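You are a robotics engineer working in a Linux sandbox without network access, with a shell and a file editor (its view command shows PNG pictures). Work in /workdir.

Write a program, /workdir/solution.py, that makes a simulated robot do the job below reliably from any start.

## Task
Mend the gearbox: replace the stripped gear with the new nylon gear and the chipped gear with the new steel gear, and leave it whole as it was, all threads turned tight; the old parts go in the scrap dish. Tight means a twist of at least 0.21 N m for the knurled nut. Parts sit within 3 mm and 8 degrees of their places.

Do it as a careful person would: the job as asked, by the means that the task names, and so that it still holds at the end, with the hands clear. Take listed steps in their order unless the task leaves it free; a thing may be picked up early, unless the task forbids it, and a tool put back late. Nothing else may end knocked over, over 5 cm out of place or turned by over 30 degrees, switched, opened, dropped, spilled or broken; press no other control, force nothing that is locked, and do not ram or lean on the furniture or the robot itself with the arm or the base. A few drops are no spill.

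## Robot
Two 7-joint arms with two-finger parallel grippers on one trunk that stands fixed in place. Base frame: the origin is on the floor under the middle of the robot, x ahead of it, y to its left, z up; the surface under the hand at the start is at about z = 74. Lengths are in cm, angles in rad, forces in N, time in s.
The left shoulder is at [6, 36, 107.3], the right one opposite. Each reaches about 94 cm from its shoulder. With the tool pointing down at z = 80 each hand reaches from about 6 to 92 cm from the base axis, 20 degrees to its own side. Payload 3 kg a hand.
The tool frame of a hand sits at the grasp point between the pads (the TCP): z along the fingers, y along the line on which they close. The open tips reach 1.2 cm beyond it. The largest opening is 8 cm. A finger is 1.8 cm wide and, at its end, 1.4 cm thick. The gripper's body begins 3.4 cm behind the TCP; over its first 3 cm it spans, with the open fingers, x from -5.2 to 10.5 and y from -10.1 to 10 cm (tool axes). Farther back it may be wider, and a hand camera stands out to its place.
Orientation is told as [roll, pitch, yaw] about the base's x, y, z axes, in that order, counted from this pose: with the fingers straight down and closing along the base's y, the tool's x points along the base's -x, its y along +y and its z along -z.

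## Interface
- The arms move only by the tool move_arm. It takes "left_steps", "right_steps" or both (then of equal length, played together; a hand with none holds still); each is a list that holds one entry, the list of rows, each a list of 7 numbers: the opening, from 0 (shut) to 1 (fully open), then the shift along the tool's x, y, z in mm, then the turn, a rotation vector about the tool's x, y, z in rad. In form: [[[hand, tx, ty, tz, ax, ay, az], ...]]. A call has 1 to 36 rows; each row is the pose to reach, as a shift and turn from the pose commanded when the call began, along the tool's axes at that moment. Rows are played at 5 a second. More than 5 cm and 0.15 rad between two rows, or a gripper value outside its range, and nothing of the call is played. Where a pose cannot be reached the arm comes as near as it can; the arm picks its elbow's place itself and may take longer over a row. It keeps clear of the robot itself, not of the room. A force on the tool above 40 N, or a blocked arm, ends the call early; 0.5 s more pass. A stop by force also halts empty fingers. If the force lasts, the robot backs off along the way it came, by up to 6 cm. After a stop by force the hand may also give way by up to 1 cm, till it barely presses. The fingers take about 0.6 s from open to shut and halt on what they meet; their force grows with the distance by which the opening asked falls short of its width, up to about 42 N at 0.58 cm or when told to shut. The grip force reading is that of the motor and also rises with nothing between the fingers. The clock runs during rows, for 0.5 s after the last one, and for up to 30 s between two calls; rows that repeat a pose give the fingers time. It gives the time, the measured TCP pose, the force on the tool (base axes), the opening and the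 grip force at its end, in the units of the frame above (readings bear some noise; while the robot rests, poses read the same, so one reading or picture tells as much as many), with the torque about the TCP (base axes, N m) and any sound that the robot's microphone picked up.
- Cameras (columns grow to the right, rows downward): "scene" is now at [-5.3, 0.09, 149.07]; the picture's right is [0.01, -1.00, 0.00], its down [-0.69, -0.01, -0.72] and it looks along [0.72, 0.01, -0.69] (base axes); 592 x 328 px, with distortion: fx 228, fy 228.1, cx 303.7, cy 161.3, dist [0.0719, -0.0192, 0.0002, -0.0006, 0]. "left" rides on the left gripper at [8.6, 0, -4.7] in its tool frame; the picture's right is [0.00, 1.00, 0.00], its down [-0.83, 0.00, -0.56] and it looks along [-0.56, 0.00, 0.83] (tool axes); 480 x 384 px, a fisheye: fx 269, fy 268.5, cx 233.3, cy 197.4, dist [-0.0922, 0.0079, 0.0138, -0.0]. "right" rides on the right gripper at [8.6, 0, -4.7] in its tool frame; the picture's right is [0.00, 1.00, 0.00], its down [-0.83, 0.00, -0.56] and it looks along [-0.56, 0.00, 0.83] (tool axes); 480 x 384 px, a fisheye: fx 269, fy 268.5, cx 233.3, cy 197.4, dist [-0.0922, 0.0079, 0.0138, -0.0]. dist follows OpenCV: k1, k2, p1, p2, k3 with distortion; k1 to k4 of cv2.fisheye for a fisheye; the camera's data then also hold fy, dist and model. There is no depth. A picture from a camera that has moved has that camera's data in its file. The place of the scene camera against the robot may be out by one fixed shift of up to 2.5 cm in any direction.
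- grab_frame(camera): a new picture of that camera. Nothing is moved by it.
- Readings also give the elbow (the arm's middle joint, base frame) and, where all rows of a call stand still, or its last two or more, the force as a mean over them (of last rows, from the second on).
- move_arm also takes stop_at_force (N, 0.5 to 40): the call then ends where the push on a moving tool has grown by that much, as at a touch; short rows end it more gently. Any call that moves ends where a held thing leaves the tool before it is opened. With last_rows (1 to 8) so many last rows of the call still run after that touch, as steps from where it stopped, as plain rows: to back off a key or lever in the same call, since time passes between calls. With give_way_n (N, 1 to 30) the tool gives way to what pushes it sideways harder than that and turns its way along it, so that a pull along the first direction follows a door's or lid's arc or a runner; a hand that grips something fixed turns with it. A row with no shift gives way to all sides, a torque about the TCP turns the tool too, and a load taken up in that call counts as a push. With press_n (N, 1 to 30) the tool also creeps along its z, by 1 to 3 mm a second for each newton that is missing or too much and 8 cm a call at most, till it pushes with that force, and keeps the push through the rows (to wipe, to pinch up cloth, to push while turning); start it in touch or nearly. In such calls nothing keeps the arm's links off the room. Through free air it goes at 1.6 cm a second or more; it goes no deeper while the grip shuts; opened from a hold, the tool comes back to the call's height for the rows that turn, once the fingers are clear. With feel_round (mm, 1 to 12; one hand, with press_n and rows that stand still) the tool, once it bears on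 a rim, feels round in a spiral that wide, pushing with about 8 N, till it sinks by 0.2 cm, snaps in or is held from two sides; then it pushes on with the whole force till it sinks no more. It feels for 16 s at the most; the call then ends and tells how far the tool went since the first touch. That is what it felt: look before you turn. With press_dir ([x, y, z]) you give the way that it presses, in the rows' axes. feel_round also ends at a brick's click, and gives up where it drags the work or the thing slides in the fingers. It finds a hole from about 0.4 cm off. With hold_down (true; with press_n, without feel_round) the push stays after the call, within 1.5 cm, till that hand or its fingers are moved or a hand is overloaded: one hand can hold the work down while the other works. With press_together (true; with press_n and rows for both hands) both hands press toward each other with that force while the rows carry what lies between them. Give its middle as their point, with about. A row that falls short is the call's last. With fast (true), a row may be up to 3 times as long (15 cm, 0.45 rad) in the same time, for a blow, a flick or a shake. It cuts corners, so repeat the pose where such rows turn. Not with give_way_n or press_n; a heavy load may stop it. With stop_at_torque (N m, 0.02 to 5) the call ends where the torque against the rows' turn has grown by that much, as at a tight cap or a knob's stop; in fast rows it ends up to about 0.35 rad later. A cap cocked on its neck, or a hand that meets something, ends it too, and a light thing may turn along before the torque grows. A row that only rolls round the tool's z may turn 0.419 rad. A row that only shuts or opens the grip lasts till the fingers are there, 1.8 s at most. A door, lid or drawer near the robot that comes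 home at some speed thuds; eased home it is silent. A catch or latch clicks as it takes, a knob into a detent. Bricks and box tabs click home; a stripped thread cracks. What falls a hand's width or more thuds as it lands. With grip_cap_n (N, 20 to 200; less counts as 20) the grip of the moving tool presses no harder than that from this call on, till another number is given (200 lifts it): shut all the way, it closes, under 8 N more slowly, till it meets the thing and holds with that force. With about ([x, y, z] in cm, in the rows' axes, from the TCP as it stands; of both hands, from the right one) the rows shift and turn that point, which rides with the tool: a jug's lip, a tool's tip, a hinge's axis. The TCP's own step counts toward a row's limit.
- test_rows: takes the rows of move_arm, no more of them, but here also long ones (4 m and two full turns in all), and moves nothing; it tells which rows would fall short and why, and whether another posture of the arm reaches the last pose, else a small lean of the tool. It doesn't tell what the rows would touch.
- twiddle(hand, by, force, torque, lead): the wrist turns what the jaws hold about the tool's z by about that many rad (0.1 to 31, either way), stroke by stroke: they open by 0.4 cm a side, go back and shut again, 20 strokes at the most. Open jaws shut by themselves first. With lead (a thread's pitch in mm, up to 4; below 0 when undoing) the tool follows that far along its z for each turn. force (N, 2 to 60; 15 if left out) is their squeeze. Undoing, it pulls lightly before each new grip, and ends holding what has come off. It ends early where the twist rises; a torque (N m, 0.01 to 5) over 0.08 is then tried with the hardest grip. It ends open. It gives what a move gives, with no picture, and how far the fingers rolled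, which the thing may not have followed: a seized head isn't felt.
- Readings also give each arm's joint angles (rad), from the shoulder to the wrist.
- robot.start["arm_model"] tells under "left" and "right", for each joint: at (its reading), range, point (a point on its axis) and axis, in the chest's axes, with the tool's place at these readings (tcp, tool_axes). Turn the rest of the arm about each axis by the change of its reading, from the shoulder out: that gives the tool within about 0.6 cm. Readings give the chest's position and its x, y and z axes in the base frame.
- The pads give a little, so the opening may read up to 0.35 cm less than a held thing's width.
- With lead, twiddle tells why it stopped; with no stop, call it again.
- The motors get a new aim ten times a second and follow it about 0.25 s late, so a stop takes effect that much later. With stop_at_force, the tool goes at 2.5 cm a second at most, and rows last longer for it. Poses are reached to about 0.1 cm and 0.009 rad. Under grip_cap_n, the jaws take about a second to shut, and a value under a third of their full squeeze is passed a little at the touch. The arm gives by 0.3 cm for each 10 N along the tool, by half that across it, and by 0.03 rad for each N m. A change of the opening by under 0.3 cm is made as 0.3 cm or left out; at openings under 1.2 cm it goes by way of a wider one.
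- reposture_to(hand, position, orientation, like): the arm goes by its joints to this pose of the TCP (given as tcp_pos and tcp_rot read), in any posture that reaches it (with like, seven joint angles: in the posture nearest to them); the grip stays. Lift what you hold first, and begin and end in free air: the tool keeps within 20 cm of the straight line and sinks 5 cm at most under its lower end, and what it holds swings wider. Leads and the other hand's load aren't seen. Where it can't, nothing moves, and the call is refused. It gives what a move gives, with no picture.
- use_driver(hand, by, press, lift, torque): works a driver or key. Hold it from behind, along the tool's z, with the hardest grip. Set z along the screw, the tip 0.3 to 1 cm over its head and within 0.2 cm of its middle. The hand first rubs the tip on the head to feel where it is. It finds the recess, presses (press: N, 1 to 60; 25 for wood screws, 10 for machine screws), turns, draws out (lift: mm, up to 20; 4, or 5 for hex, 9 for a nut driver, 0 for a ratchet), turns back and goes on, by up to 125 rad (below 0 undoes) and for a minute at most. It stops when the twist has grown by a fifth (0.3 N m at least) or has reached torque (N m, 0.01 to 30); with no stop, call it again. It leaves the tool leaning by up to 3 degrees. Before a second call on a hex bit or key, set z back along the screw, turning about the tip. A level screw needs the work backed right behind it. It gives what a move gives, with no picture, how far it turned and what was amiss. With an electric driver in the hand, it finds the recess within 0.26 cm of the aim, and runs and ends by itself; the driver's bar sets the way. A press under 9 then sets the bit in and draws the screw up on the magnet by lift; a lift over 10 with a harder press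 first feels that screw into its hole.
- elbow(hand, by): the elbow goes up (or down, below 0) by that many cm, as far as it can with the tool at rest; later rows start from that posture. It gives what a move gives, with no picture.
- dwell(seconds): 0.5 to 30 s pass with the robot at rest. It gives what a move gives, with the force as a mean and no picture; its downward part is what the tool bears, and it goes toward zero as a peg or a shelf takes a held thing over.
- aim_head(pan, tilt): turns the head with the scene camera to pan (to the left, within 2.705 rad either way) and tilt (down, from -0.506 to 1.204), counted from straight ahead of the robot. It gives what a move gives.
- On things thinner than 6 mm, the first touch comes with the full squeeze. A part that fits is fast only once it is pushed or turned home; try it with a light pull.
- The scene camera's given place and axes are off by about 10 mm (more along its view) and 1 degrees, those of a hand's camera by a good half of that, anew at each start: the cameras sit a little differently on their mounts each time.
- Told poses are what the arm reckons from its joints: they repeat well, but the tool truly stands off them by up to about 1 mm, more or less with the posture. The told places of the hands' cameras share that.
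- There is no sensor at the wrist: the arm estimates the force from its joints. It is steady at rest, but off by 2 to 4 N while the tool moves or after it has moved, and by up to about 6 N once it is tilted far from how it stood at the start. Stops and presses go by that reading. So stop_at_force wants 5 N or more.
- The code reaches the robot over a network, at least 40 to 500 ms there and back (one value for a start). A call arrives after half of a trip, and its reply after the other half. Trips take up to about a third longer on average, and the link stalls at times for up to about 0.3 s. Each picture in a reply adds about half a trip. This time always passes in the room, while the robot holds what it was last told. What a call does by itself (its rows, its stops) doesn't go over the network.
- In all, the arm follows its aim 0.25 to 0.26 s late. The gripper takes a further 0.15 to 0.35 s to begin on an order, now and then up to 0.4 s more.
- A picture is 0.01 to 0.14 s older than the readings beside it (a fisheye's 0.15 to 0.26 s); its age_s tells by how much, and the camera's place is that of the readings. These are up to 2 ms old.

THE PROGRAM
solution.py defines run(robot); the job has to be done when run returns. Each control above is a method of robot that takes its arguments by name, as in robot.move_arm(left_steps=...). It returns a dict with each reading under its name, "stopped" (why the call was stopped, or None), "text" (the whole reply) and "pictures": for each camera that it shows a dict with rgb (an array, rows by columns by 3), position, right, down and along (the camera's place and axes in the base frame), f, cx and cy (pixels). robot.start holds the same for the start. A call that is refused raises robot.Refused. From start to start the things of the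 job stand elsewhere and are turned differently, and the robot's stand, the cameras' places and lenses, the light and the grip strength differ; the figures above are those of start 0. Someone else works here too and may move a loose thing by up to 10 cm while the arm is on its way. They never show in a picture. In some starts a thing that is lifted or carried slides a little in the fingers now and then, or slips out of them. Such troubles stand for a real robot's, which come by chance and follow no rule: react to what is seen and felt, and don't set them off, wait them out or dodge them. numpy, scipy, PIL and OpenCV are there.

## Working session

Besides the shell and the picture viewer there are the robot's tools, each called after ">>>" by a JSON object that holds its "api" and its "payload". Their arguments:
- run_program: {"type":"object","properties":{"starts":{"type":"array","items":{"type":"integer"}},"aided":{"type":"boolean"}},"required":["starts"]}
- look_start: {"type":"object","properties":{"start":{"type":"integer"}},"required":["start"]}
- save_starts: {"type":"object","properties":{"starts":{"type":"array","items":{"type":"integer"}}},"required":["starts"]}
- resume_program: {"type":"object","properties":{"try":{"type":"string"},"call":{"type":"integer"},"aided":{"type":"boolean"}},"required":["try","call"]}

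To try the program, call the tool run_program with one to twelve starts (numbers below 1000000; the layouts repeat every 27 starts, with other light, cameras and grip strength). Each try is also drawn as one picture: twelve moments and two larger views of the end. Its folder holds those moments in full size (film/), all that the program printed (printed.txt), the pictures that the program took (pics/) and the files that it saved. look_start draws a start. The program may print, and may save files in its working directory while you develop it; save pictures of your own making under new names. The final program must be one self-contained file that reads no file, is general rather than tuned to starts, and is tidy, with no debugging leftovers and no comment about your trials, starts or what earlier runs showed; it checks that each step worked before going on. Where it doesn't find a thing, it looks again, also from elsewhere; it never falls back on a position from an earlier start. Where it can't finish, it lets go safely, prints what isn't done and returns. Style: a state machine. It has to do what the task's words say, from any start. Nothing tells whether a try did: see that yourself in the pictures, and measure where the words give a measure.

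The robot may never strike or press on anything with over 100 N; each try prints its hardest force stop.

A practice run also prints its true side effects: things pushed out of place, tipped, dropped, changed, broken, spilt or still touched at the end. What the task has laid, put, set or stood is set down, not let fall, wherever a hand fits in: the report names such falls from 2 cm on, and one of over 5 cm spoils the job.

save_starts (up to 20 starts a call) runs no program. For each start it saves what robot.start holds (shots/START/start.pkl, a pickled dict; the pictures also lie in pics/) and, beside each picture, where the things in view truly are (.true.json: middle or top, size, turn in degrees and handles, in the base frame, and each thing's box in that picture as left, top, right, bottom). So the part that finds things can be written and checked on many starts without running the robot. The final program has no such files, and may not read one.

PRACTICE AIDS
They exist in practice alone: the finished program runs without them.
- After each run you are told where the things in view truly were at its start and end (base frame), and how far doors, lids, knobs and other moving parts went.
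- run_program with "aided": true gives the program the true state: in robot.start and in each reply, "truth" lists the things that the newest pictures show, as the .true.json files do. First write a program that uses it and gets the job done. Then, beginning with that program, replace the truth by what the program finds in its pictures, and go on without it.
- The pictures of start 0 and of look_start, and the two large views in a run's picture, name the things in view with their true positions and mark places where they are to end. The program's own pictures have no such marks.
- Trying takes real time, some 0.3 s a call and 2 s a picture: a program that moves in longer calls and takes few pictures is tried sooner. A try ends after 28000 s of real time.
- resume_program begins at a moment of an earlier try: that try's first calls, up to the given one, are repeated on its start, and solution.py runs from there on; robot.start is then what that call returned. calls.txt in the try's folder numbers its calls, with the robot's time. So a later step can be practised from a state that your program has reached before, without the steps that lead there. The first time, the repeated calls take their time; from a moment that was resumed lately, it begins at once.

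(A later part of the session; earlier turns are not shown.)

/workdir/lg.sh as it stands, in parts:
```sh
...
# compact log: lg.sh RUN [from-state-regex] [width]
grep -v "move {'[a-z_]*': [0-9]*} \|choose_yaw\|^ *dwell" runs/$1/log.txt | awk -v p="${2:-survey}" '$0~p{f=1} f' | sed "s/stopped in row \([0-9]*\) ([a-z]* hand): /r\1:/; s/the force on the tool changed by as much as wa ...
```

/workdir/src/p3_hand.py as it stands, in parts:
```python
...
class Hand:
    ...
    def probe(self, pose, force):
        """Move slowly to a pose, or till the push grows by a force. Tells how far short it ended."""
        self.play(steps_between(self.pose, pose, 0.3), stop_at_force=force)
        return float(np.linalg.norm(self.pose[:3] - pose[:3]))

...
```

```bash
cd /workdir && awk '/> pick right knurled/{f=1} f' runs/030_start1/log.txt | grep -v "picture\|choose_yaw\|move {'[a-z_]*': \([4-9]\|[0-9][0-9]\)}" | sed "s/stopped in row \([0-9]*\) ([a-z]* hand): /r\1:/; s/the force on the tool changed by as much as was asked.*/force/; s/'[a-z]*_steps': //; s/stop_at_//; s/ \+/ /g; s/; the commanded.*//" | cut -c1-190 | head -120
```

```text
 > pick right knurled nut
 > reach_for right knurled nut
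 > look_at right knurled nut 0.2783385627537258
 = track True knurled nut on None [51.02 -9.05 74. 0. 0. 2.77] ERR [ 0.12 -0.15 0. ] tilt 0.00 sup [0.93] 
 #120 240.8 move {3} [51.02, -9.06, 77.92] [0.003, 0.0, 0.277] F [-1.6, 0.6, 1.5] Tz -0.12 g 4.19 0.0 E [26, -27, 131] 
 #121 243.2 move {9, 'force': 8} [51.07, -9.06, 75.53] [0.003, 0.002, 0.277] F [-2.1, -0.1, 1.0] Tz -0.01 g 4.19 0.1 E [27, -26, 130] 
 #122 244.5 move {3} [51.06, -9.06, 75.51] [0.002, -0.005, 0.271] F [-2.4, -0.2, 0.4] Tz 0.07 g 2.93 41.6 E [27, -26, 130] 
 > lift right knurled nut [51.02 -9.05 74. 0. 0. 2.77]
 #124 246.1 move {5, 'force': 25} [51.01, -9.05, 76.97] [0.002, -0.005, 0.271] F [-1.2, 0.1, -2.8] Tz -0.03 g 2.93 42.4 E [26, -26, 131] 
 = free_spot [45. -2. 74. 0. 0. 2.77]
 #127 254.6 move {3} [44.94, -2.1, 79.44] [-0.038, 1.503, 2.053] F [0.1, -2.4, 4.2] Tz 0.46 g 2.93 42.0 E [23, -10, 119] 
 #128 256.6 move {3} [44.94, -2.09, 79.53] [-0.037, 1.503, 2.054] F [0.8, -2.8, 4.5] Tz 0.43 g 7.98 0.2 E [23, -11, 119] 
 > find_astray knurled nut
 > examine right knurled nut [43.75 -0.25 74. 0. 0. 0. ]
 = fit_lying 0.78 [43.78 -0.1 75.82 3.13 0. 2.1 ]
 = examine True
 > turn_over knurled nut
 > choose_turning_grasp right knurled nut
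 = choose_turning_grasp (array([43.79, -0.09, 75.59, 0. , -0.43, 1.02]), 0.93)
 #140 281.2 move {17, 'force': 8} [43.83, -0.07, 75.56] [0.002, -0.431, 1.019] F [-1.1, 0.2, 0.3] Tz 0.02 g 4.58 0.1 E [27, -23, 128] 
 #141 282.7 move {3} [43.84, -0.04, 75.58] [-0.002, -0.426, 1.021] F [-1.4, 0.1, 0.1] Tz 0.11 g 2.9 42.3 E [27, -22, 128] 
 #142 284.2 move {5, 'force': 25} [43.74, -0.12, 77.05] [-0.002, -0.426, 1.021] F [-1.7, -0.1, -2.4] Tz -0.18 g 2.9 42.4 E [26, -23, 130] 
 = free_spot [44. 0. 74. 0. 0. 2.1]
 #145 293.6 move {21, 'force': 6} [44.07, 0.01, 75.73] [0.002, 0.934, 0.405] F [0.0, -0.3, 3.0] Tz -0.11 g 2.9 42.3 E [31, -18, 118] r21:force
 #146 294.9 move {3} [44.08, 0.02, 75.73] [0.002, 0.934, 0.405] F [0.1, -0.3, 3.8] Tz -0.11 g 4.2 0.1 E [31, -18, 118] 
 #147 296.1 move {3} [44.04, 0.03, 79.7] [0.002, 0.932, 0.405] F [1.7, -1.4, 1.3] Tz -0.26 g 4.2 0.0 E [30, -19, 120] 
 > find_astray knurled nut
 > examine left knurled nut [43.26 0.11 74. 0. 0. 0. ]
 = fit_lying 0.41 [44.03 -1.45 75.5 1.64 0. -2.82]
 = examine True
 > turn_over knurled nut
 > choose_turning_grasp right knurled nut
 = choose_turning_grasp (array([43.63, -0.27, 75.61, 0. , -0.43, -1.25]), 0.93)
 #160 328.2 move {17, 'force': 8} [43.66, -0.26, 75.65] [-0.005, -0.429, -1.251] F [-1.0, -0.4, 4.1] Tz 0.03 g 4.5 0.1 E [7, -7, 123] 
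 #161 329.7 move {3} [43.66, -0.25, 75.6] [0.004, -0.431, -1.253] F [-2.2, -0.6, 3.3] Tz 0.31 g 1.9 42.4 E [7, -7, 122] 
 SETBACK the fingers missed the knurled nut
 #162 331.3 move {3} [43.66, -0.25, 75.6] [0.004, -0.431, -1.253] F [-2.3, -0.6, 3.3] Tz 0.3 g 3.2 0.0 E [7, -7, 122] 
 #163 332.4 move {3} [43.68, -0.27, 79.61] [0.004, -0.431, -1.253] F [-1.7, 0.8, 1.4] Tz 0.04 g 3.2 0.1 E [6, -8, 125] 
 > find_astray knurled nut
 > examine right knurled nut [43.53 0.05 74. 0. 0. 0. ]
 = fit_lying 0.66 [44.56 0.25 75.4 1.59 0. -1.25]
 = examine True
 > turn_over knurled nut
 #173 352.3 elbo {'by': 15} [34.87, -30.91, 104.01] [0.002, -0.002, -0.002] F [-1.1, 0.0, 1.0] Tz 0.01 g 7.99 0.0 E [-11, -41, 135] right hand out of reach, approached as far as the arm can:
 > choose_turning_grasp left knurled nut
 = choose_turning_grasp (array([43.38, -0.14, 75.6 , 0. , -0.43, 0.32]), 0.93)
 #176 362.4 move {17, 'force': 8} [43.46, -0.07, 75.66] [-0.004, -0.429, 0.323] F [-0.3, 1.7, -0.1] Tz -0.18 g 4.5 0.1 E [18, 15, 130] 
 #177 364.1 move {3} [43.46, -0.1, 75.63] [-0.004, -0.435, 0.316] F [0.2, -0.6, -0.9] Tz -0.05 g 2.92 42.5 E [18, 15, 129] 
 #178 365.7 move {5, 'force': 25} [43.41, -0.13, 77.1] [-0.005, -0.435, 0.316] F [-1.9, 1.2, -2.4] Tz -0.12 g 2.92 42.0 E [16, 15, 130] 
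 = free_spot [45. 0. 74. 0. 0. -1.25]
 #181 374.5 move {21, 'force': 6} [45.03, 0.08, 75.57] [-0.002, 0.927, 0.475] F [-0.1, -0.1, 1.2] Tz -0.07 g 2.92 41.7 E [34, 28, 123] r21:force
 #182 375.9 move {3} [45.04, 0.08, 75.57] [-0.002, 0.927, 0.475] F [-0.1, 0.7, 1.0] Tz 0.04 g 4.21 0.1 E [34, 28, 123] 
 #183 377.0 move {3} [44.98, 0.05, 79.56] [-0.002, 0.927, 0.475] F [-2.4, -0.6, 1.0] Tz -0.1 g 4.21 0.1 E [32, 29, 125] 
 > find_astray knurled nut
 > examine left knurled nut [44.54 0.83 74. 0. 0. 0. ]
 = fit_lying 0.56 [45.77 -0.44 74.2 0.75 0. -2.33]
 = examine True
 > turn_over knurled nut
 #193 395.5 elbo {'by': 15} [35.13, 31.06, 103.98] [0.002, 0.005, -0.003] F [-1.8, 1.6, -0.9] Tz 0.02 g 8.0 0.0 E [-11, 35, 135] left hand out of reach, approached as far as the arm can: row
 > choose_turning_grasp right knurled nut
 = choose_turning_grasp (array([45.15, 0.15, 75.35, 0. , 0. , -0.76]), np.float64(0.7484456831957628))
 #195 401.0 move {2} [45.13, 0.15, 80.29] [0.003, -0.004, -0.759] F [-1.4, 0.5, 2.1] Tz 0.12 g 4.58 0.1 E [23, -24, 132] 
 #196 404.9 move {17, 'force': 8} [45.15, 0.13, 75.41] [-0.004, 0.003, -0.759] F [-2.0, -0.1, 1.5] Tz -0.03 g 4.58 0.0 E [26, -22, 129] 
 #197 406.5 move {3} [45.14, 0.14, 75.42] [-0.004, 0.003, -0.768] F [-1.4, -0.2, 1.4] Tz -0.12 g 2.86 41.8 E [26, -22, 129] 
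 #198 408.0 move {5, 'force': 25} [45.19, 0.07, 76.89] [-0.004, 0.003, -0.768] F [-2.1, 0.3, -1.7] Tz -0.08 g 2.86 41.3 E [25, -23, 130] 
 = free_spot [46. -1. 74. 0. 0. -2.33]
 #201 416.8 move {21, 'force': 6} [46.04, -1.01, 75.59] [-0.004, 0.749, -0.33] F [-0.5, -0.3, 2.6] Tz -0.06 g 2.86 42.5 E [34, -31, 123] r21:force
 #202 418.2 move {3} [46.0, -1.0, 75.59] [-0.004, 0.749, -0.328] F [0.5, -0.5, 2.4] Tz -0.09 g 4.16 0.1 E [34, -31, 123] 
 #203 419.3 move {3} [45.93, -1.02, 79.6] [-0.004, 0.749, -0.33] F [-0.5, 0.9, -1.0] Tz -0.17 g 4.16 0.1 E [33, -31, 125] 
 > find_astray knurled nut
 > examine right knurled nut [45.61 -1.43 74. 0. 0. 0. ]
 = fit_lying 0.76 [45.05 -0.83 74.37 0.76 0. 0.94]
 = examine True
 > turn_over knurled nut
 > choose_turning_grasp right knurled nut
 = choose_turning_grasp (array([45.75, -1.33, 75.5 , 0. , 0. , 2.51]), np.float64(0.758858667440639))
 #213 439.1 move {3} [45.73, -1.36, 81.46] [0.002, -0.007, 2.51] F [-1.8, -2.2, 1.4] Tz 0.12 g 4.56 0.0 E [29, -33, 130] 
 #214 440.0 move {2} [45.71, -1.37, 80.57] [-0.005, 0.0, 2.51] F [-2.3, -0.9, 0.8] Tz 0.07 g 4.56 0.0 E [29, -33, 130] 
 #215 444.0 move {17, 'force': 8} [45.74, -1.34, 75.51] [0.003, 0.005, 2.51] F [-0.9, 0.5, 2.9] Tz 0.08 g 4.56 0.1 E [32, -31, 127] 
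 #216 445.5 move {3} [45.74, -1.35, 75.52] [0.003, 0.005, 2.51] F [-0.9, 0.0, 3.2] Tz 0.09 g 2.92 42.1 E [32, -31, 127] 
 #217 447.1 move {5, 'force': 25} [45.82, -1.37, 76.95] [0.003, 0.005, 2.51] F [-1.8, 0.3, -0.7] Tz -0.07 g 2.92 41.5 E [31, -32, 128] 
 = free_spot [45. -1. 74. 0. 0. 0.94]
 #220 459.6 move {21, 'force': 6} [44.96, -1.01, 75.48] [0.002, 0.761, -0.234] F [-0.3, -1.0, 3.7] Tz -0.32 g 2.92 41.9 E [34, -29, 123] r21:force
 #221 461.1 move {3} [44.96, -1.01, 75.48] [0.002, 0.761, -0.234] F [-0.4, -1.0, 3.1] Tz -0.3 g 4.22 0.0 E [34, -29, 123] 
 #222 462.3 move {3} [45.01, -1.02, 79.49] [0.002, 0.761, -0.232] F [0.2, -0.2, 1.2] Tz -0.18 g 4.22 0.1 E [32, -30, 125] 
 > find_astray knurled nut
 > examine right knurled nut [45.05 -0.74 74. 0. 0. 0. ]
 = fit_lying 0.89 [45.02 -0.96 73.95 0. 0. 3.11]
 = examine True
 > pick right knurled nut
 > reach_for right knurled nut
 > look_at right knurled nut 0.7316645072222515
 = track True knurled nut on None [45. -0.99 74. 0. 0. 0. ] ERR [ 0.1 -0.09 0. ] tilt 0.00 sup [0.91] 
 #234 482.3 move {3} [45.01, -1.0, 77.92] [-0.003, 0.002, 0.728] F [-2.1, -0.1, 0.7] Tz 0.07 g 4.2 0.0 E [27, -27, 130] 
 #235 484.6 move {9, 'force': 8} [44.93, -0.97, 75.51] [-0.003, 0.0, 0.728] F [-1.4, 0.5, 0.7] Tz 0.17 g 4.2 0.2 E [29, -26, 129] 
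 #236 486.2 move {3} [44.93, -0.97, 75.51] [-0.003, 0.0, 0.728] F [-1.4, 0.3, 0.7] Tz 0.15 g 2.87 41.8 E [28, -26, 129] 
 > lift right knurled nut [45. -0.99 74. 0. 0. 0. ]
 #238 487.8 move {5, 'force': 25} [44.91, -0.97, 76.98] [-0.003, 0.002, 0.728] F [-1.6, -0.3, -1.5] Tz -0.09 g 2.87 42.1 E [28, -27, 130] 
 = free_spot [45. -1. 74. 0. 0. -0.]
 #241 495.9 move {3} [45.05, -0.98, 79.47] [0.04, 1.49, 2.403] F [-1.1, -2.3, 4.4] Tz 0.69 g 2.86 42.6 E [25, -13, 120] 
 #242 497.8 move {3} [45.05, -0.97, 79.47] [0.042, 1.491, 2.405] F [-1.3, -2.1, 5.0] Tz 0.69 g 7.94 0.1 E [25, -13, 120] 
 > find_astray knurled nut
 > examine right knurled nut [43.25 0.5 74. 0. 0. 0. ]
 = fit_lying 0.78 [43.36 0.66 75.91 3.12 0. 2.26]
 = examine True
 > turn_over knurled nut
 > choose_turning_grasp left knurled nut
 = choose_turning_grasp (array([43.38, 0.68, 75.67, 0. , -0.43, -1.19]), 0.93)
 #255 527.7 move {17, 'force': 8} [43.38, 0.68, 75.65] [-0.002, -0.429, -1.197] F [-0.8, 0.3, 1.3] Tz 0.03 g 4.5 0.1 E [29, 26, 128] 
 #256 529.2 move {3} [43.37, 0.68, 75.66] [-0.002, -0.429, -1.197] F [-1.0, 0.2, 1.3] Tz 0.05 g 2.89 42.2 E [29, 26, 128] 
 #257 530.8 move {5, 'force': 25} [43.37, 0.69, 77.16] [0.0, -0.429, -1.199] F [-1.4, -0.5, -1.5] Tz -0.18 g 2.89 41.5 E [28, 27, 129] 
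 = free_spot [43. 1. 74. 0. 0. 2.26]
 #260 540.9 move {21, 'force': 6} [42.99, 1.05, 75.69] [0.004, 0.932, -0.143] F [-0.9, -1.3, 0.9] Tz -0.17 g 2.87 42.1 E [30, 18, 120] r21:force
 #261 542.5 move {3} [42.99, 1.05, 75.68] [0.004, 0.932, -0.143] F [-0.8, -1.1, 2.0] Tz -0.17 g 4.18 0.1 E [30, 18, 120] 
 #262 543.6 move {3} [42.98, 1.09, 79.74] [0.004, 0.932, -0.141] F [-1.2, -1.1, 0.8] Tz -0.2 g 4.18 0.0 E [29, 19, 123] 
 > find_astray knurled nut
 > examine left knurled nut [42.23 2.25 74. 0. 0. 0. ]
 = fit_lying 0.42 [41.95 2.5 74.48 0.73 0. -0.02]
 = examine True
 > turn_over knurled nut
```

```bash
cd /workdir && cat > lg2.sh <<'EOF'
#!/bin/bash
awk -v p="$2" '$0~p{f=1} f' runs/$1/log.txt | grep -v "picture\|choose_yaw\|> choose_turn\|> reach_for\|> lift\|= examine True\|move {'[a-z_]*': \([0-9]*\)} .*[0-9]\] $\|elbo {" | sed "s/stopped in row \([0-9]*\) ([a-z]* hand): /r\1:/; s/the force on the tool changed by as much as was asked.*/force/; s/'[a-z]*_steps': //; s/stop_at_//; s/ \+/ /g; s/; the commanded.*//; s/np.float64//; s/array//" | cut -c1-${3:-200}
EOF
chmod +x lg2.sh; ./lg2.sh 030_start37 "> pick left knurled" 260 | head -90
```

```text
 > pick left knurled nut
 > look_at left knurled nut -0.7570954011777351
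 = track True knurled nut on None [42.6 1.05 74. 0. 0. 2.02] ERR [-0.6 0.05 0. ] tilt 0.00 sup [0.15] 
 > calibrate_on left knurled nut
 = calibrate_on None knurled nut on None [43.21 1.1 74. 0. 0. 2.02] ERR [0.01 0.1 0. ] tilt 0.00 sup [] [ 0.36 0.58 -0.31 -0.92 0.47 0.19]
 = track True knurled nut on None [43.21 1.1 74. 0. 0. 2.02] ERR [0.01 0.1 0. ] tilt 0.00 sup [0.94] 
 #133 313.4 move {9, 'force': 8} [43.14, 1.05, 75.49] [-0.002, -0.002, -0.754] F [0.9, 0.2, 0.5] Tz 0.02 g 4.2 0.0 E [26, 23, 130] 
 #136 317.8 move {5, 'force': 25} [43.18, 1.08, 77.02] [-0.002, -0.002, -0.747] F [1.1, 0.7, -0.4] Tz 0.05 g 2.9 43.2 E [25, 24, 131] 
 = free_spot [42. 15. 74. 0. 0. 2.02]
 SETBACK the left hand didn't get to its aim: out of reach
 > pick left knurled nut
 > look_at left knurled nut -0.5633610325386739
 = measure_grip None knurled nut on left [41.58 13.56 89.36 -0.01 0. 2.2 ] ERR [-1.12 -3.74 15.36] tilt 3.14 sup [0.07] [ 0.03 0. -1.49 0. -0. 2.76]
 = spot True knurled nut on None [42.61 17.42 74. 0. 0. 0. ] ERR [-0.09 0.12 0. ] tilt 3.14 sup [0.79] 
 = track True knurled nut on None [42.61 17.42 74. 0. 0. 0. ] ERR [-0.09 0.12 0. ] tilt 3.14 sup [0.79] 
 = measure_grip None knurled nut on None [42.61 17.42 74. 0. 0. 0. ] ERR [-0.09 0.12 0. ] tilt 3.14 sup [0.61] [42.61 17.42 74. 0. 0. 0. ]
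 = spot False knurled nut on None [42.61 17.42 74. 0. 0. 0. ] ERR [-0.09 0.12 0. ] tilt 3.14 sup [0.0] 
 = track False knurled nut on None [42.61 17.42 74. 0. 0. 0. ] ERR [-0.09 0.12 0. ] tilt 3.14 sup [0.0] 
 > look_round left knurled nut
 = measure_grip None knurled nut on None [42.61 17.42 74.75 0. 0. 0. ] ERR [-0.09 0.12 0.75] tilt 3.14 sup [0.84] [42.61 17.42 74.75 0. 0. 0. ]
 = spot False knurled nut on None [42.61 17.42 74.75 0. 0. 0. ] ERR [-0.09 0.12 0.75] tilt 3.14 sup [0.0] 
 = measure_grip None knurled nut on None [42.61 17.42 74.75 0. 0. 0. ] ERR [-0.09 0.12 0.75] tilt 3.14 sup [0.89] [42.61 17.42 74.75 0. 0. 0. ]
 = spot False knurled nut on None [42.61 17.42 74.75 0. 0. 0. ] ERR [-0.09 0.12 0.75] tilt 3.14 sup [0.0] 
 = measure_grip None knurled nut on None [42.61 17.42 74.2 0. 0. 0. ] ERR [-0.09 0.12 0.2 ] tilt 3.14 sup [0.89] [42.61 17.42 74.2 0. 0. 0. ]
 = spot False knurled nut on None [42.61 17.42 74.2 0. 0. 0. ] ERR [-0.09 0.12 0.2 ] tilt 3.14 sup [0.0] 
 > survey
 = spot False knurled nut on None [42.61 17.42 74.2 0. 0. 0. ] ERR [-0.09 0.12 0.2 ] tilt 3.14 sup [0.27, 0.18] 
 = spot True knurled nut on None [42.63 17.19 74. 0. 0. 0. ] ERR [-0.07 -0.11 0. ] tilt 3.14 sup [0.68, 0.28] 
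 = measure_grip None knurled nut on None [42.63 17.19 73.15 0. 0. 0. ] ERR [-0.07 -0.11 -0.85] tilt 3.14 sup [0.38] [42.63 17.19 73.15 0. 0. 0. ]
 = spot False knurled nut on None [42.63 17.19 73.15 0. 0. 0. ] ERR [-0.07 -0.11 -0.85] tilt 3.14 sup [0.0] 
 = track False knurled nut on None [42.63 17.19 73.15 0. 0. 0. ] ERR [-0.07 -0.11 -0.85] tilt 3.14 sup [0.0] 
 > look_round left knurled nut
 = measure_grip None knurled nut on None [42.63 17.19 73.8 0. 0. 0. ] ERR [-0.07 -0.11 -0.2 ] tilt 3.14 sup [0.51] [42.63 17.19 73.8 0. 0. 0. ]
 = spot False knurled nut on None [42.63 17.19 73.8 0. 0. 0. ] ERR [-0.07 -0.11 -0.2 ] tilt 3.14 sup [0.0] 
 = measure_grip None knurled nut on None [42.63 17.19 74.5 0. 0. 0. ] ERR [-0.07 -0.11 0.5 ] tilt 3.14 sup [0.59] [42.63 17.19 74.5 0. 0. 0. ]
 = spot False knurled nut on None [42.63 17.19 74.5 0. 0. 0. ] ERR [-0.07 -0.11 0.5 ] tilt 3.14 sup [0.0] 
 = measure_grip None knurled nut on None [42.63 17.19 73.3 0. 0. 0. ] ERR [-0.07 -0.11 -0.7 ] tilt 3.14 sup [0.88] [42.63 17.19 73.3 0. 0. 0. ]
 = spot False knurled nut on None [42.63 17.19 73.3 0. 0. 0. ] ERR [-0.07 -0.11 -0.7 ] tilt 3.14 sup [0.0] 
 > survey
 = spot True knurled nut on None [42.5 17.26 74. 0. 0. 0. ] ERR [-0.2 -0.04 0. ] tilt 3.14 sup [0.51, 0.29] 
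 = measure_grip None knurled nut on None [42.5 17.26 73.35 0. 0. 0. ] ERR [-0.2 -0.04 -0.65] tilt 3.14 sup [0.33] [42.5 17.26 73.35 0. 0. 0. ]
 = spot False knurled nut on None [42.5 17.26 73.35 0. 0. 0. ] ERR [-0.2 -0.04 -0.65] tilt 3.14 sup [0.0] 
 = track False knurled nut on None [42.5 17.26 73.35 0. 0. 0. ] ERR [-0.2 -0.04 -0.65] tilt 3.14 sup [0.0] 
 > look_round left knurled nut
 = measure_grip None knurled nut on None [42.5 17.26 73.35 0. 0. 0. ] ERR [-0.2 -0.04 -0.65] tilt 3.14 sup [0.33] [42.5 17.26 73.35 0. 0. 0. ]
 = spot False knurled nut on None [42.5 17.26 73.35 0. 0. 0. ] ERR [-0.2 -0.04 -0.65] tilt 3.14 sup [0.0] 
 = measure_grip None knurled nut on None [42.5 17.26 74.1 0. 0. 0. ] ERR [-0.2 -0.04 0.1 ] tilt 3.14 sup [0.5] [42.5 17.26 74.1 0. 0. 0. ]
 = spot False knurled nut on None [42.5 17.26 74.1 0. 0. 0. ] ERR [-0.2 -0.04 0.1 ] tilt 3.14 sup [0.0] 
 = measure_grip None knurled nut on None [42.5 17.26 73.7 0. 0. 0. ] ERR [-0.2 -0.04 -0.3 ] tilt 3.14 sup [0.62] [42.5 17.26 73.7 0. 0. 0. ]
 = spot False knurled nut on None [42.5 17.26 73.7 0. 0. 0. ] ERR [-0.2 -0.04 -0.3 ] tilt 3.14 sup [0.0] 
 > survey
 = spot True knurled nut on None [42.53 17.3 74. 0. 0. 0. ] ERR [-0.17 -0. 0. ] tilt 3.14 sup [0.51, 0.32] 
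 SETBACK can't get a steady look at the knurled nut
 > pick left knurled nut
 > look_at left knurled nut -0.4731457000522091
 = measure_grip None knurled nut on None [42.53 17.3 74. 0. 0. 0. ] ERR [-0.17 -0. 0. ] tilt 3.14 sup [0.44] [42.53 17.3 74. 0. 0. 0. ]
 = spot False knurled nut on None [42.53 17.3 74. 0. 0. 0. ] ERR [-0.17 -0. 0. ] tilt 3.14 sup [0.0] 
 = track False knurled nut on None [42.53 17.3 74. 0. 0. 0. ] ERR [-0.17 -0. 0. ] tilt 3.14 sup [0.0] 
 > look_round left knurled nut
 = measure_grip None knurled nut on None [42.53 17.3 74.75 0. 0. 0. ] ERR [-0.17 -0. 0.75] tilt 3.14 sup [0.5] [42.53 17.3 74.75 0. 0. 0. ]
 = spot False knurled nut on None [42.53 17.3 74.75 0. 0. 0. ] ERR [-0.17 -0. 0.75] tilt 3.14 sup [0.0] 
 = measure_grip None knurled nut on None [42.53 17.3 75.2 0. 0. 0. ] ERR [-0.17 -0. 1.2 ] tilt 3.14 sup [0.77] [42.53 17.3 75.2 0. 0. 0. ]
 = spot False knurled nut on None [42.53 17.3 75.2 0. 0. 0. ] ERR [-0.17 -0. 1.2 ] tilt 3.14 sup [0.0] 
 = measure_grip None knurled nut on None [42.53 17.3 74.1 0. 0. 0. ] ERR [-0.17 -0. 0.1 ] tilt 3.14 sup [0.73] [42.53 17.3 74.1 0. 0. 0. ]
 = spot False knurled nut on None [42.53 17.3 74.1 0. 0. 0. ] ERR [-0.17 -0. 0.1 ] tilt 3.14 sup [0.0] 
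 > survey
 = spot True knurled nut on None [42.54 17.28 74. 0. 0. 0. ] ERR [-0.16 -0.02 0. ] tilt 3.14 sup [0.52, 0.26] 
 = measure_grip None knurled nut on None [42.54 17.28 73.25 0. 0. 0. ] ERR [-0.16 -0.02 -0.75] tilt 3.14 sup [0.43] [42.54 17.28 73.25 0. 0. 0. ]
 = spot False knurled nut on None [42.54 17.28 73.25 0. 0. 0. ] ERR [-0.16 -0.02 -0.75] tilt 3.14 sup [0.0] 
 = track False knurled nut on None [42.54 17.28 73.25 0. 0. 0. ] ERR [-0.16 -0.02 -0.75] tilt 3.14 sup [0.0] 
 > look_round left knurled nut
 = measure_grip None knurled nut on None [42.54 17.28 74. 0. 0. 0. ] ERR [-0.16 -0.02 0. ] tilt 3.14 sup [0.42] [42.54 17.28 74. 0. 0. 0. ]
 = spot False knurled nut on None [42.54 17.28 74. 0. 0. 0. ] ERR [-0.16 -0.02 0. ] tilt 3.14 sup [0.0] 
 = measure_grip None knurled nut on None [42.54 17.28 74.75 0. 0. 0. ] ERR [-0.16 -0.02 0.75] tilt 3.14 sup [0.66] [42.54 17.28 74.75 0. 0. 0. ]
 = spot False knurled nut on None [42.54 17.28 74.75 0. 0. 0. ] ERR [-0.16 -0.02 0.75] tilt 3.14 sup [0.0] 
 = measure_grip None knurled nut on None [42.54 17.28 73.9 0. 0. 0. ] ERR [-0.16 -0.02 -0.1 ] tilt 3.14 sup [0.77] [42.54 17.28 73.9 0. 0. 0. ]
 = spot False knurled nut on None [42.54 17.28 73.9 0. 0. 0. ] ERR [-0.16 -0.02 -0.1 ] tilt 3.14 sup [0.0] 
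 > survey
 = spot True knurled nut on None [42.53 17.32 74. 0. 0. 0. ] ERR [-0.17 0.02 0. ] tilt 3.14 sup [0.54, 0.33] 
 = measure_grip None knurled nut on None [42.53 17.32 74. 0. 0. 0. ] ERR [-0.17 0.02 0. ] tilt 3.14 sup [0.44] [42.53 17.32 74. 0. 0. 0. ]
 = spot False knurled nut on None [42.53 17.32 74. 0. 0. 0. ] ERR [-0.17 0.02 0. ] tilt 3.14 sup [0.0] 
 = track False knurled nut on None [42.53 17.32 74. 0. 0. 0. ] ERR [-0.17 0.02 0. ] tilt 3.14 sup [0.0] 
 > look_round left knurled nut
 = measure_grip None knurled nut on None [42.53 17.32 74.65 0. 0. 0. ] ERR [-0.17 0.02 0.65] tilt 3.14 sup [0.53] [42.53 17.32 74.65 0. 0. 0. ]
 = spot False knurled nut on None [42.53 17.32 74.65 0. 0. 0. ] ERR [-0.17 0.02 0.65] tilt 3.14 sup [0.0] 
 = measure_grip None knurled nut on None [42.53 17.32 75.15 0. 0. 0. ] ERR [-0.17 0.02 1.15] tilt 3.14 sup [0.78] [42.53 17.32 75.15 0. 0. 0. ]
 = spot False knurled nut on None [42.53 17.32 75.15 0. 0. 0. ] ERR [-0.17 0.02 1.15] tilt 3.14 sup [0.0] 
 = measure_grip None knurled nut on None [42.53 17.32 74. 0. 0. 0. ] ERR [-0.17 0.02 0. ] tilt 3.14 sup [0.67] [42.53 17.32 74. 0. 0. 0. ]
 = spot False knurled nut on None [42.53 17.32 74. 0. 0. 0. ] ERR [-0.17 0.02 0. ] tilt 3.14 sup [0.0] 
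 > survey
```

```bash
cd /workdir && ls && wc -l src/*.py && cat build.py ed.py && cat src/p1_shapes.py
```

```text
__pycache__
build.py
col.py
dev.py
e1.py
e2.py
e3.py
e4.py
e5.py
e6.py
e7.py
ed.py
exp_head.py
geo.py
lg.sh
lg2.sh
lib.py
mont.py
pics
runs
shots
sm.sh
solution.py
src
start0
t1.py
t10.py
t11.py
t12.py
t13.py
t14.py
t15.py
t2.py
t3.py
t4.py
t5.py
t6.py
t7.py
t8.py
t9.py
tab.py
tile.py
vis0.py
   82 src/devtail.py
  186 src/p1_shapes.py
  318 src/p2_vision.py
  230 src/p3_hand.py
  169 src/p4_scene.py
  651 src/p5_job.py
 1636 total
import sys,glob,re
parts=[''.join(l for l in open(f) if '#DEV' not in l).strip('\n') for f in sorted(glob.glob('/workdir/src/p*.py'))]
text='\n\n\n'.join(parts)+'\n'
if 'dev' in sys.argv: text+=open('/workdir/src/devtail.py').read()
for f in sys.argv[2:]: text+=open(f).read()
if 'dev' in sys.argv: text+='\nrun = _hooked(run)\n'
open('/workdir/solution.py','w').write(text)
compile(text,'solution.py','exec'); print(len(text.split('\n')),'lines')
def sub(f, a, b, n=1):
    f='/workdir/src/'+{1:'p1_shapes.py',2:'p2_vision.py',3:'p3_hand.py',4:'p4_scene.py',5:'p5_job.py','d':'devtail.py'}.get(f,f)
    s = open(f).read(); assert a in s, (f, a); open(f, 'w').write(s.replace(a, b, n))
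def between(f, a, b, new):
    f='/workdir/src/'+{1:'p1_shapes.py',2:'p2_vision.py',3:'p3_hand.py',4:'p4_scene.py',5:'p5_job.py','d':'devtail.py'}.get(f,f)
    s = open(f).read(); i=s.index(a); k=s.index(b,i+1) if b else len(s); open(f,'w').write(s[:i]+new+s[k:])
"""Mend the gearbox: take it apart, swap both gears, close it and tighten the nut.

Lengths are in cm. A pose is [x, y, z, roll, pitch, yaw]. A part's origin lies at its
foot, on its bore; the case's lies under its stud, with x pointing away from the motor.
A hand's pose is that of its TCP, with z pointing up the gripper and the camera at -x.
"""
import math
from collections import Counter, namedtuple
from enum import Enum, auto
from functools import lru_cache

import cv2
import numpy as np
from scipy.spatial import ConvexHull
from scipy.spatial.transform import Rotation

TABLE = 74.0
FINGERS_DOWN = np.diag([-1.0, 1.0, -1.0])


# ---------------------------------------------------------------- poses

def turn_of(pose):
    return Rotation.from_euler("xyz", pose[3:]).as_matrix()


def to_base(pose, points):
    return np.asarray(points) @ turn_of(pose).T + pose[:3]


def to_local(pose, points):
    return (np.asarray(points) - pose[:3]) @ turn_of(pose)


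def compose(outer, inner):
    turn = Rotation.from_matrix(turn_of(outer) @ turn_of(inner))
    return np.r_[to_base(outer, inner[:3]), turn.as_euler("xyz")]


def invert(pose):
    return np.r_[to_local(pose, np.zeros(3)), Rotation.from_matrix(turn_of(pose).T).as_euler("xyz")]


def upright(x, y, z, yaw=0.0):
    return np.array([x, y, z, 0.0, 0.0, yaw])


def raised(pose, by):
    return pose + upright(0.0, 0.0, by)


def at_height(points, z):
    return np.concatenate([points[..., :2], np.full(points.shape[:-1] + (1,), z)], axis=-1)


def apart(one, other):
    """The distance between points or poses, seen from above."""
    return np.linalg.norm(one[..., :2] - other[..., :2], axis=-1)


def wrap(angle):
    return (angle + math.pi) % (2 * math.pi) - math.pi


def square_grid(centre, half, step):
    """Points round a centre; the first index runs along x, the second along y."""
    axis = np.arange(-int(half / step), int(half / step) + 1) * step
    return np.stack(np.meshgrid(axis, axis, indexing="ij"), -1) + np.asarray(centre)[:2]


# ---------------------------------------------------------------- shapes

# An upright prism over a rounded rectangle, in its part's own axes; blur is the
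# uncertainty of its outline in a picture, in pixels (large for teeth).
Block = namedtuple("Block", "x y half_x half_y radius foot top blur", defaults=(0.6,))
# Blocks give outlines and take up room, rims only give outlines, bulk only takes up room.
Shape = namedtuple("Shape", "blocks rims bulk", defaults=((), ()))


def disc(radius, foot, top, blur=0.6, x=0.0, y=0.0):
    return Block(x, y, radius, radius, radius, foot, top, blur)


def bore(radius, top):
    return disc(radius, top, top, 0.3)


def housing(foot, top):
    return Block(-1.9, 0.3, 7.6, 4.8, 1.2, foot, top)


MOTOR = Block(-15.2, 2.9, 5.7, 3.2, 0.5, 0.0, 6.8)
STUD = disc(0.4, 0.0, 11.1)
POST = disc(0.4, 0.0, 6.5, x=-4.46)
DOWELS = (disc(0.3, 0.0, 6.1, x=-8.25, y=0.3), disc(0.3, 0.0, 6.1, x=4.5, y=0.3))

NUT = Shape((disc(1.47, 0.6, 1.9),), (bore(0.4, 1.9),), (disc(0.8, 0.0, 0.6),))
CLUSTER = Shape((disc(2.28, 0.0, 1.4, 1.5), disc(1.08, 1.4, 3.8, 1.5)), (bore(0.4, 3.8),))
WHEEL = Shape((disc(3.22, 0.0, 0.8, 1.2), disc(1.08, 0.8, 2.8)), (bore(0.4, 2.8),))
COVER = Shape((housing(0.0, 3.4), disc(1.78, 3.4, 5.2)), (bore(0.45, 5.2),))
OPEN_CASE = Shape((housing(0.5, 4.6),), (Block(-1.9, 0.3, 7.2, 4.4, 0.8, 4.6, 4.6),), (MOTOR, STUD, POST) + DOWELS)
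DISH = Shape((Block(0.0, 0.0, 6.0, 8.0, 1.7, 0.0, 2.2),))
DISH_FLOOR = 0.4


def closed_case(cover_foot, nut_foot=None):
    blocks = (housing(0.5, cover_foot + 3.4), disc(1.78, cover_foot + 3.4, cover_foot + 5.2))
    if nut_foot is None:
        return Shape(blocks, (), (MOTOR, STUD))
    return Shape(blocks + (disc(1.47, nut_foot + 0.6, nut_foot + 1.9),), (bore(0.4, nut_foot + 1.9),), (MOTOR,))


def is_round(shape):
    return shape.blocks[0].half_x == shape.blocks[0].radius


def height_of(shape):
    return max(block.top for block in shape.blocks + shape.bulk)


def hub_of(shape):
    """The middle of a round part's widest disc."""
    return np.array([0.0, 0.0, (shape.blocks[0].foot + shape.blocks[0].top) / 2])


def lying_poses(shape):
    """The ways in which a round part can lie on a floor, with its hub over the origin; roll is its tilt."""
    profile = [(side * block.radius, z) for block in shape.blocks + shape.bulk
               for z in (block.foot, block.top) for side in (-1, 1)]
    poses = []
    for out, up, offset in ConvexHull(profile).equations:
        if out > -1e-6:
            for heading in np.arange(24) * math.pi / 12 if out > 1e-6 else [0.0]:
                pose = np.array([0.0, 0.0, -offset, math.atan2(abs(out), -up), 0.0, heading])
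                pose[:2] -= to_base(pose, hub_of(shape))[:2]
                poses.append(pose)
    return poses


def all_round(shape):
    """A round part's shape with the outlines that show only when it has toppled."""
    return Shape(shape.blocks + shape.bulk, shape.rims + (bore(shape.rims[0].radius, 0.0),))


@lru_cache(maxsize=None)
def outline(block, step=0.3):
    """Points round a block and their outward normals."""
    inner = np.array([block.half_x, block.half_y]) - block.radius
    count = max(5, int(math.pi / 2 * block.radius / step))
    points, normals = [], []
    for quarter, signs in enumerate([(1, 1), (-1, 1), (-1, -1), (1, -1)]):
        angles = (quarter + (np.arange(count) + 0.5) / count) * math.pi / 2
        normal = np.c_[np.cos(angles), np.sin(angles)]
        points.append(signs * inner + block.radius * normal)
        normals.append(normal)
        length = 2 * inner[quarter % 2]
        steps = int(length / step)
        if steps:
            angle = (quarter + 1) * math.pi / 2
            normal = np.array([math.cos(angle), math.sin(angle)])
            run = (np.arange(steps) + 0.5)[:, None] / steps * length * [-normal[1], normal[0]]
            points.append(signs * inner + block.radius * normal + run)
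            normals.append(np.tile(normal, (steps, 1)))
    return np.vstack(points) + [block.x, block.y], np.vstack(normals)


def plan_distance(block, points):
    """Signed distance from a block's outline, seen from above."""
    over = np.abs(points[..., :2] - [block.x, block.y]) - [block.half_x, block.half_y] + block.radius
    return np.linalg.norm(np.maximum(over, 0), axis=-1) + np.minimum(over.max(-1), 0) - block.radius


def hull_of(block):
    """Points whose convex hull is the block."""
    ring = outline(block)[0]
    return np.vstack([at_height(ring, block.foot), at_height(ring, block.top)])


@lru_cache(maxsize=None)
def roof_of(shape):
    """Points that cover a shape as it is seen from above."""
    points = []
    for block in shape.blocks + shape.bulk:
        grid = square_grid(block, max(block.half_x, block.half_y), 1.0)
        points += [hull_of(block), at_height(grid[plan_distance(block, grid) < 0], block.top)]
    return np.vstack(points)
```

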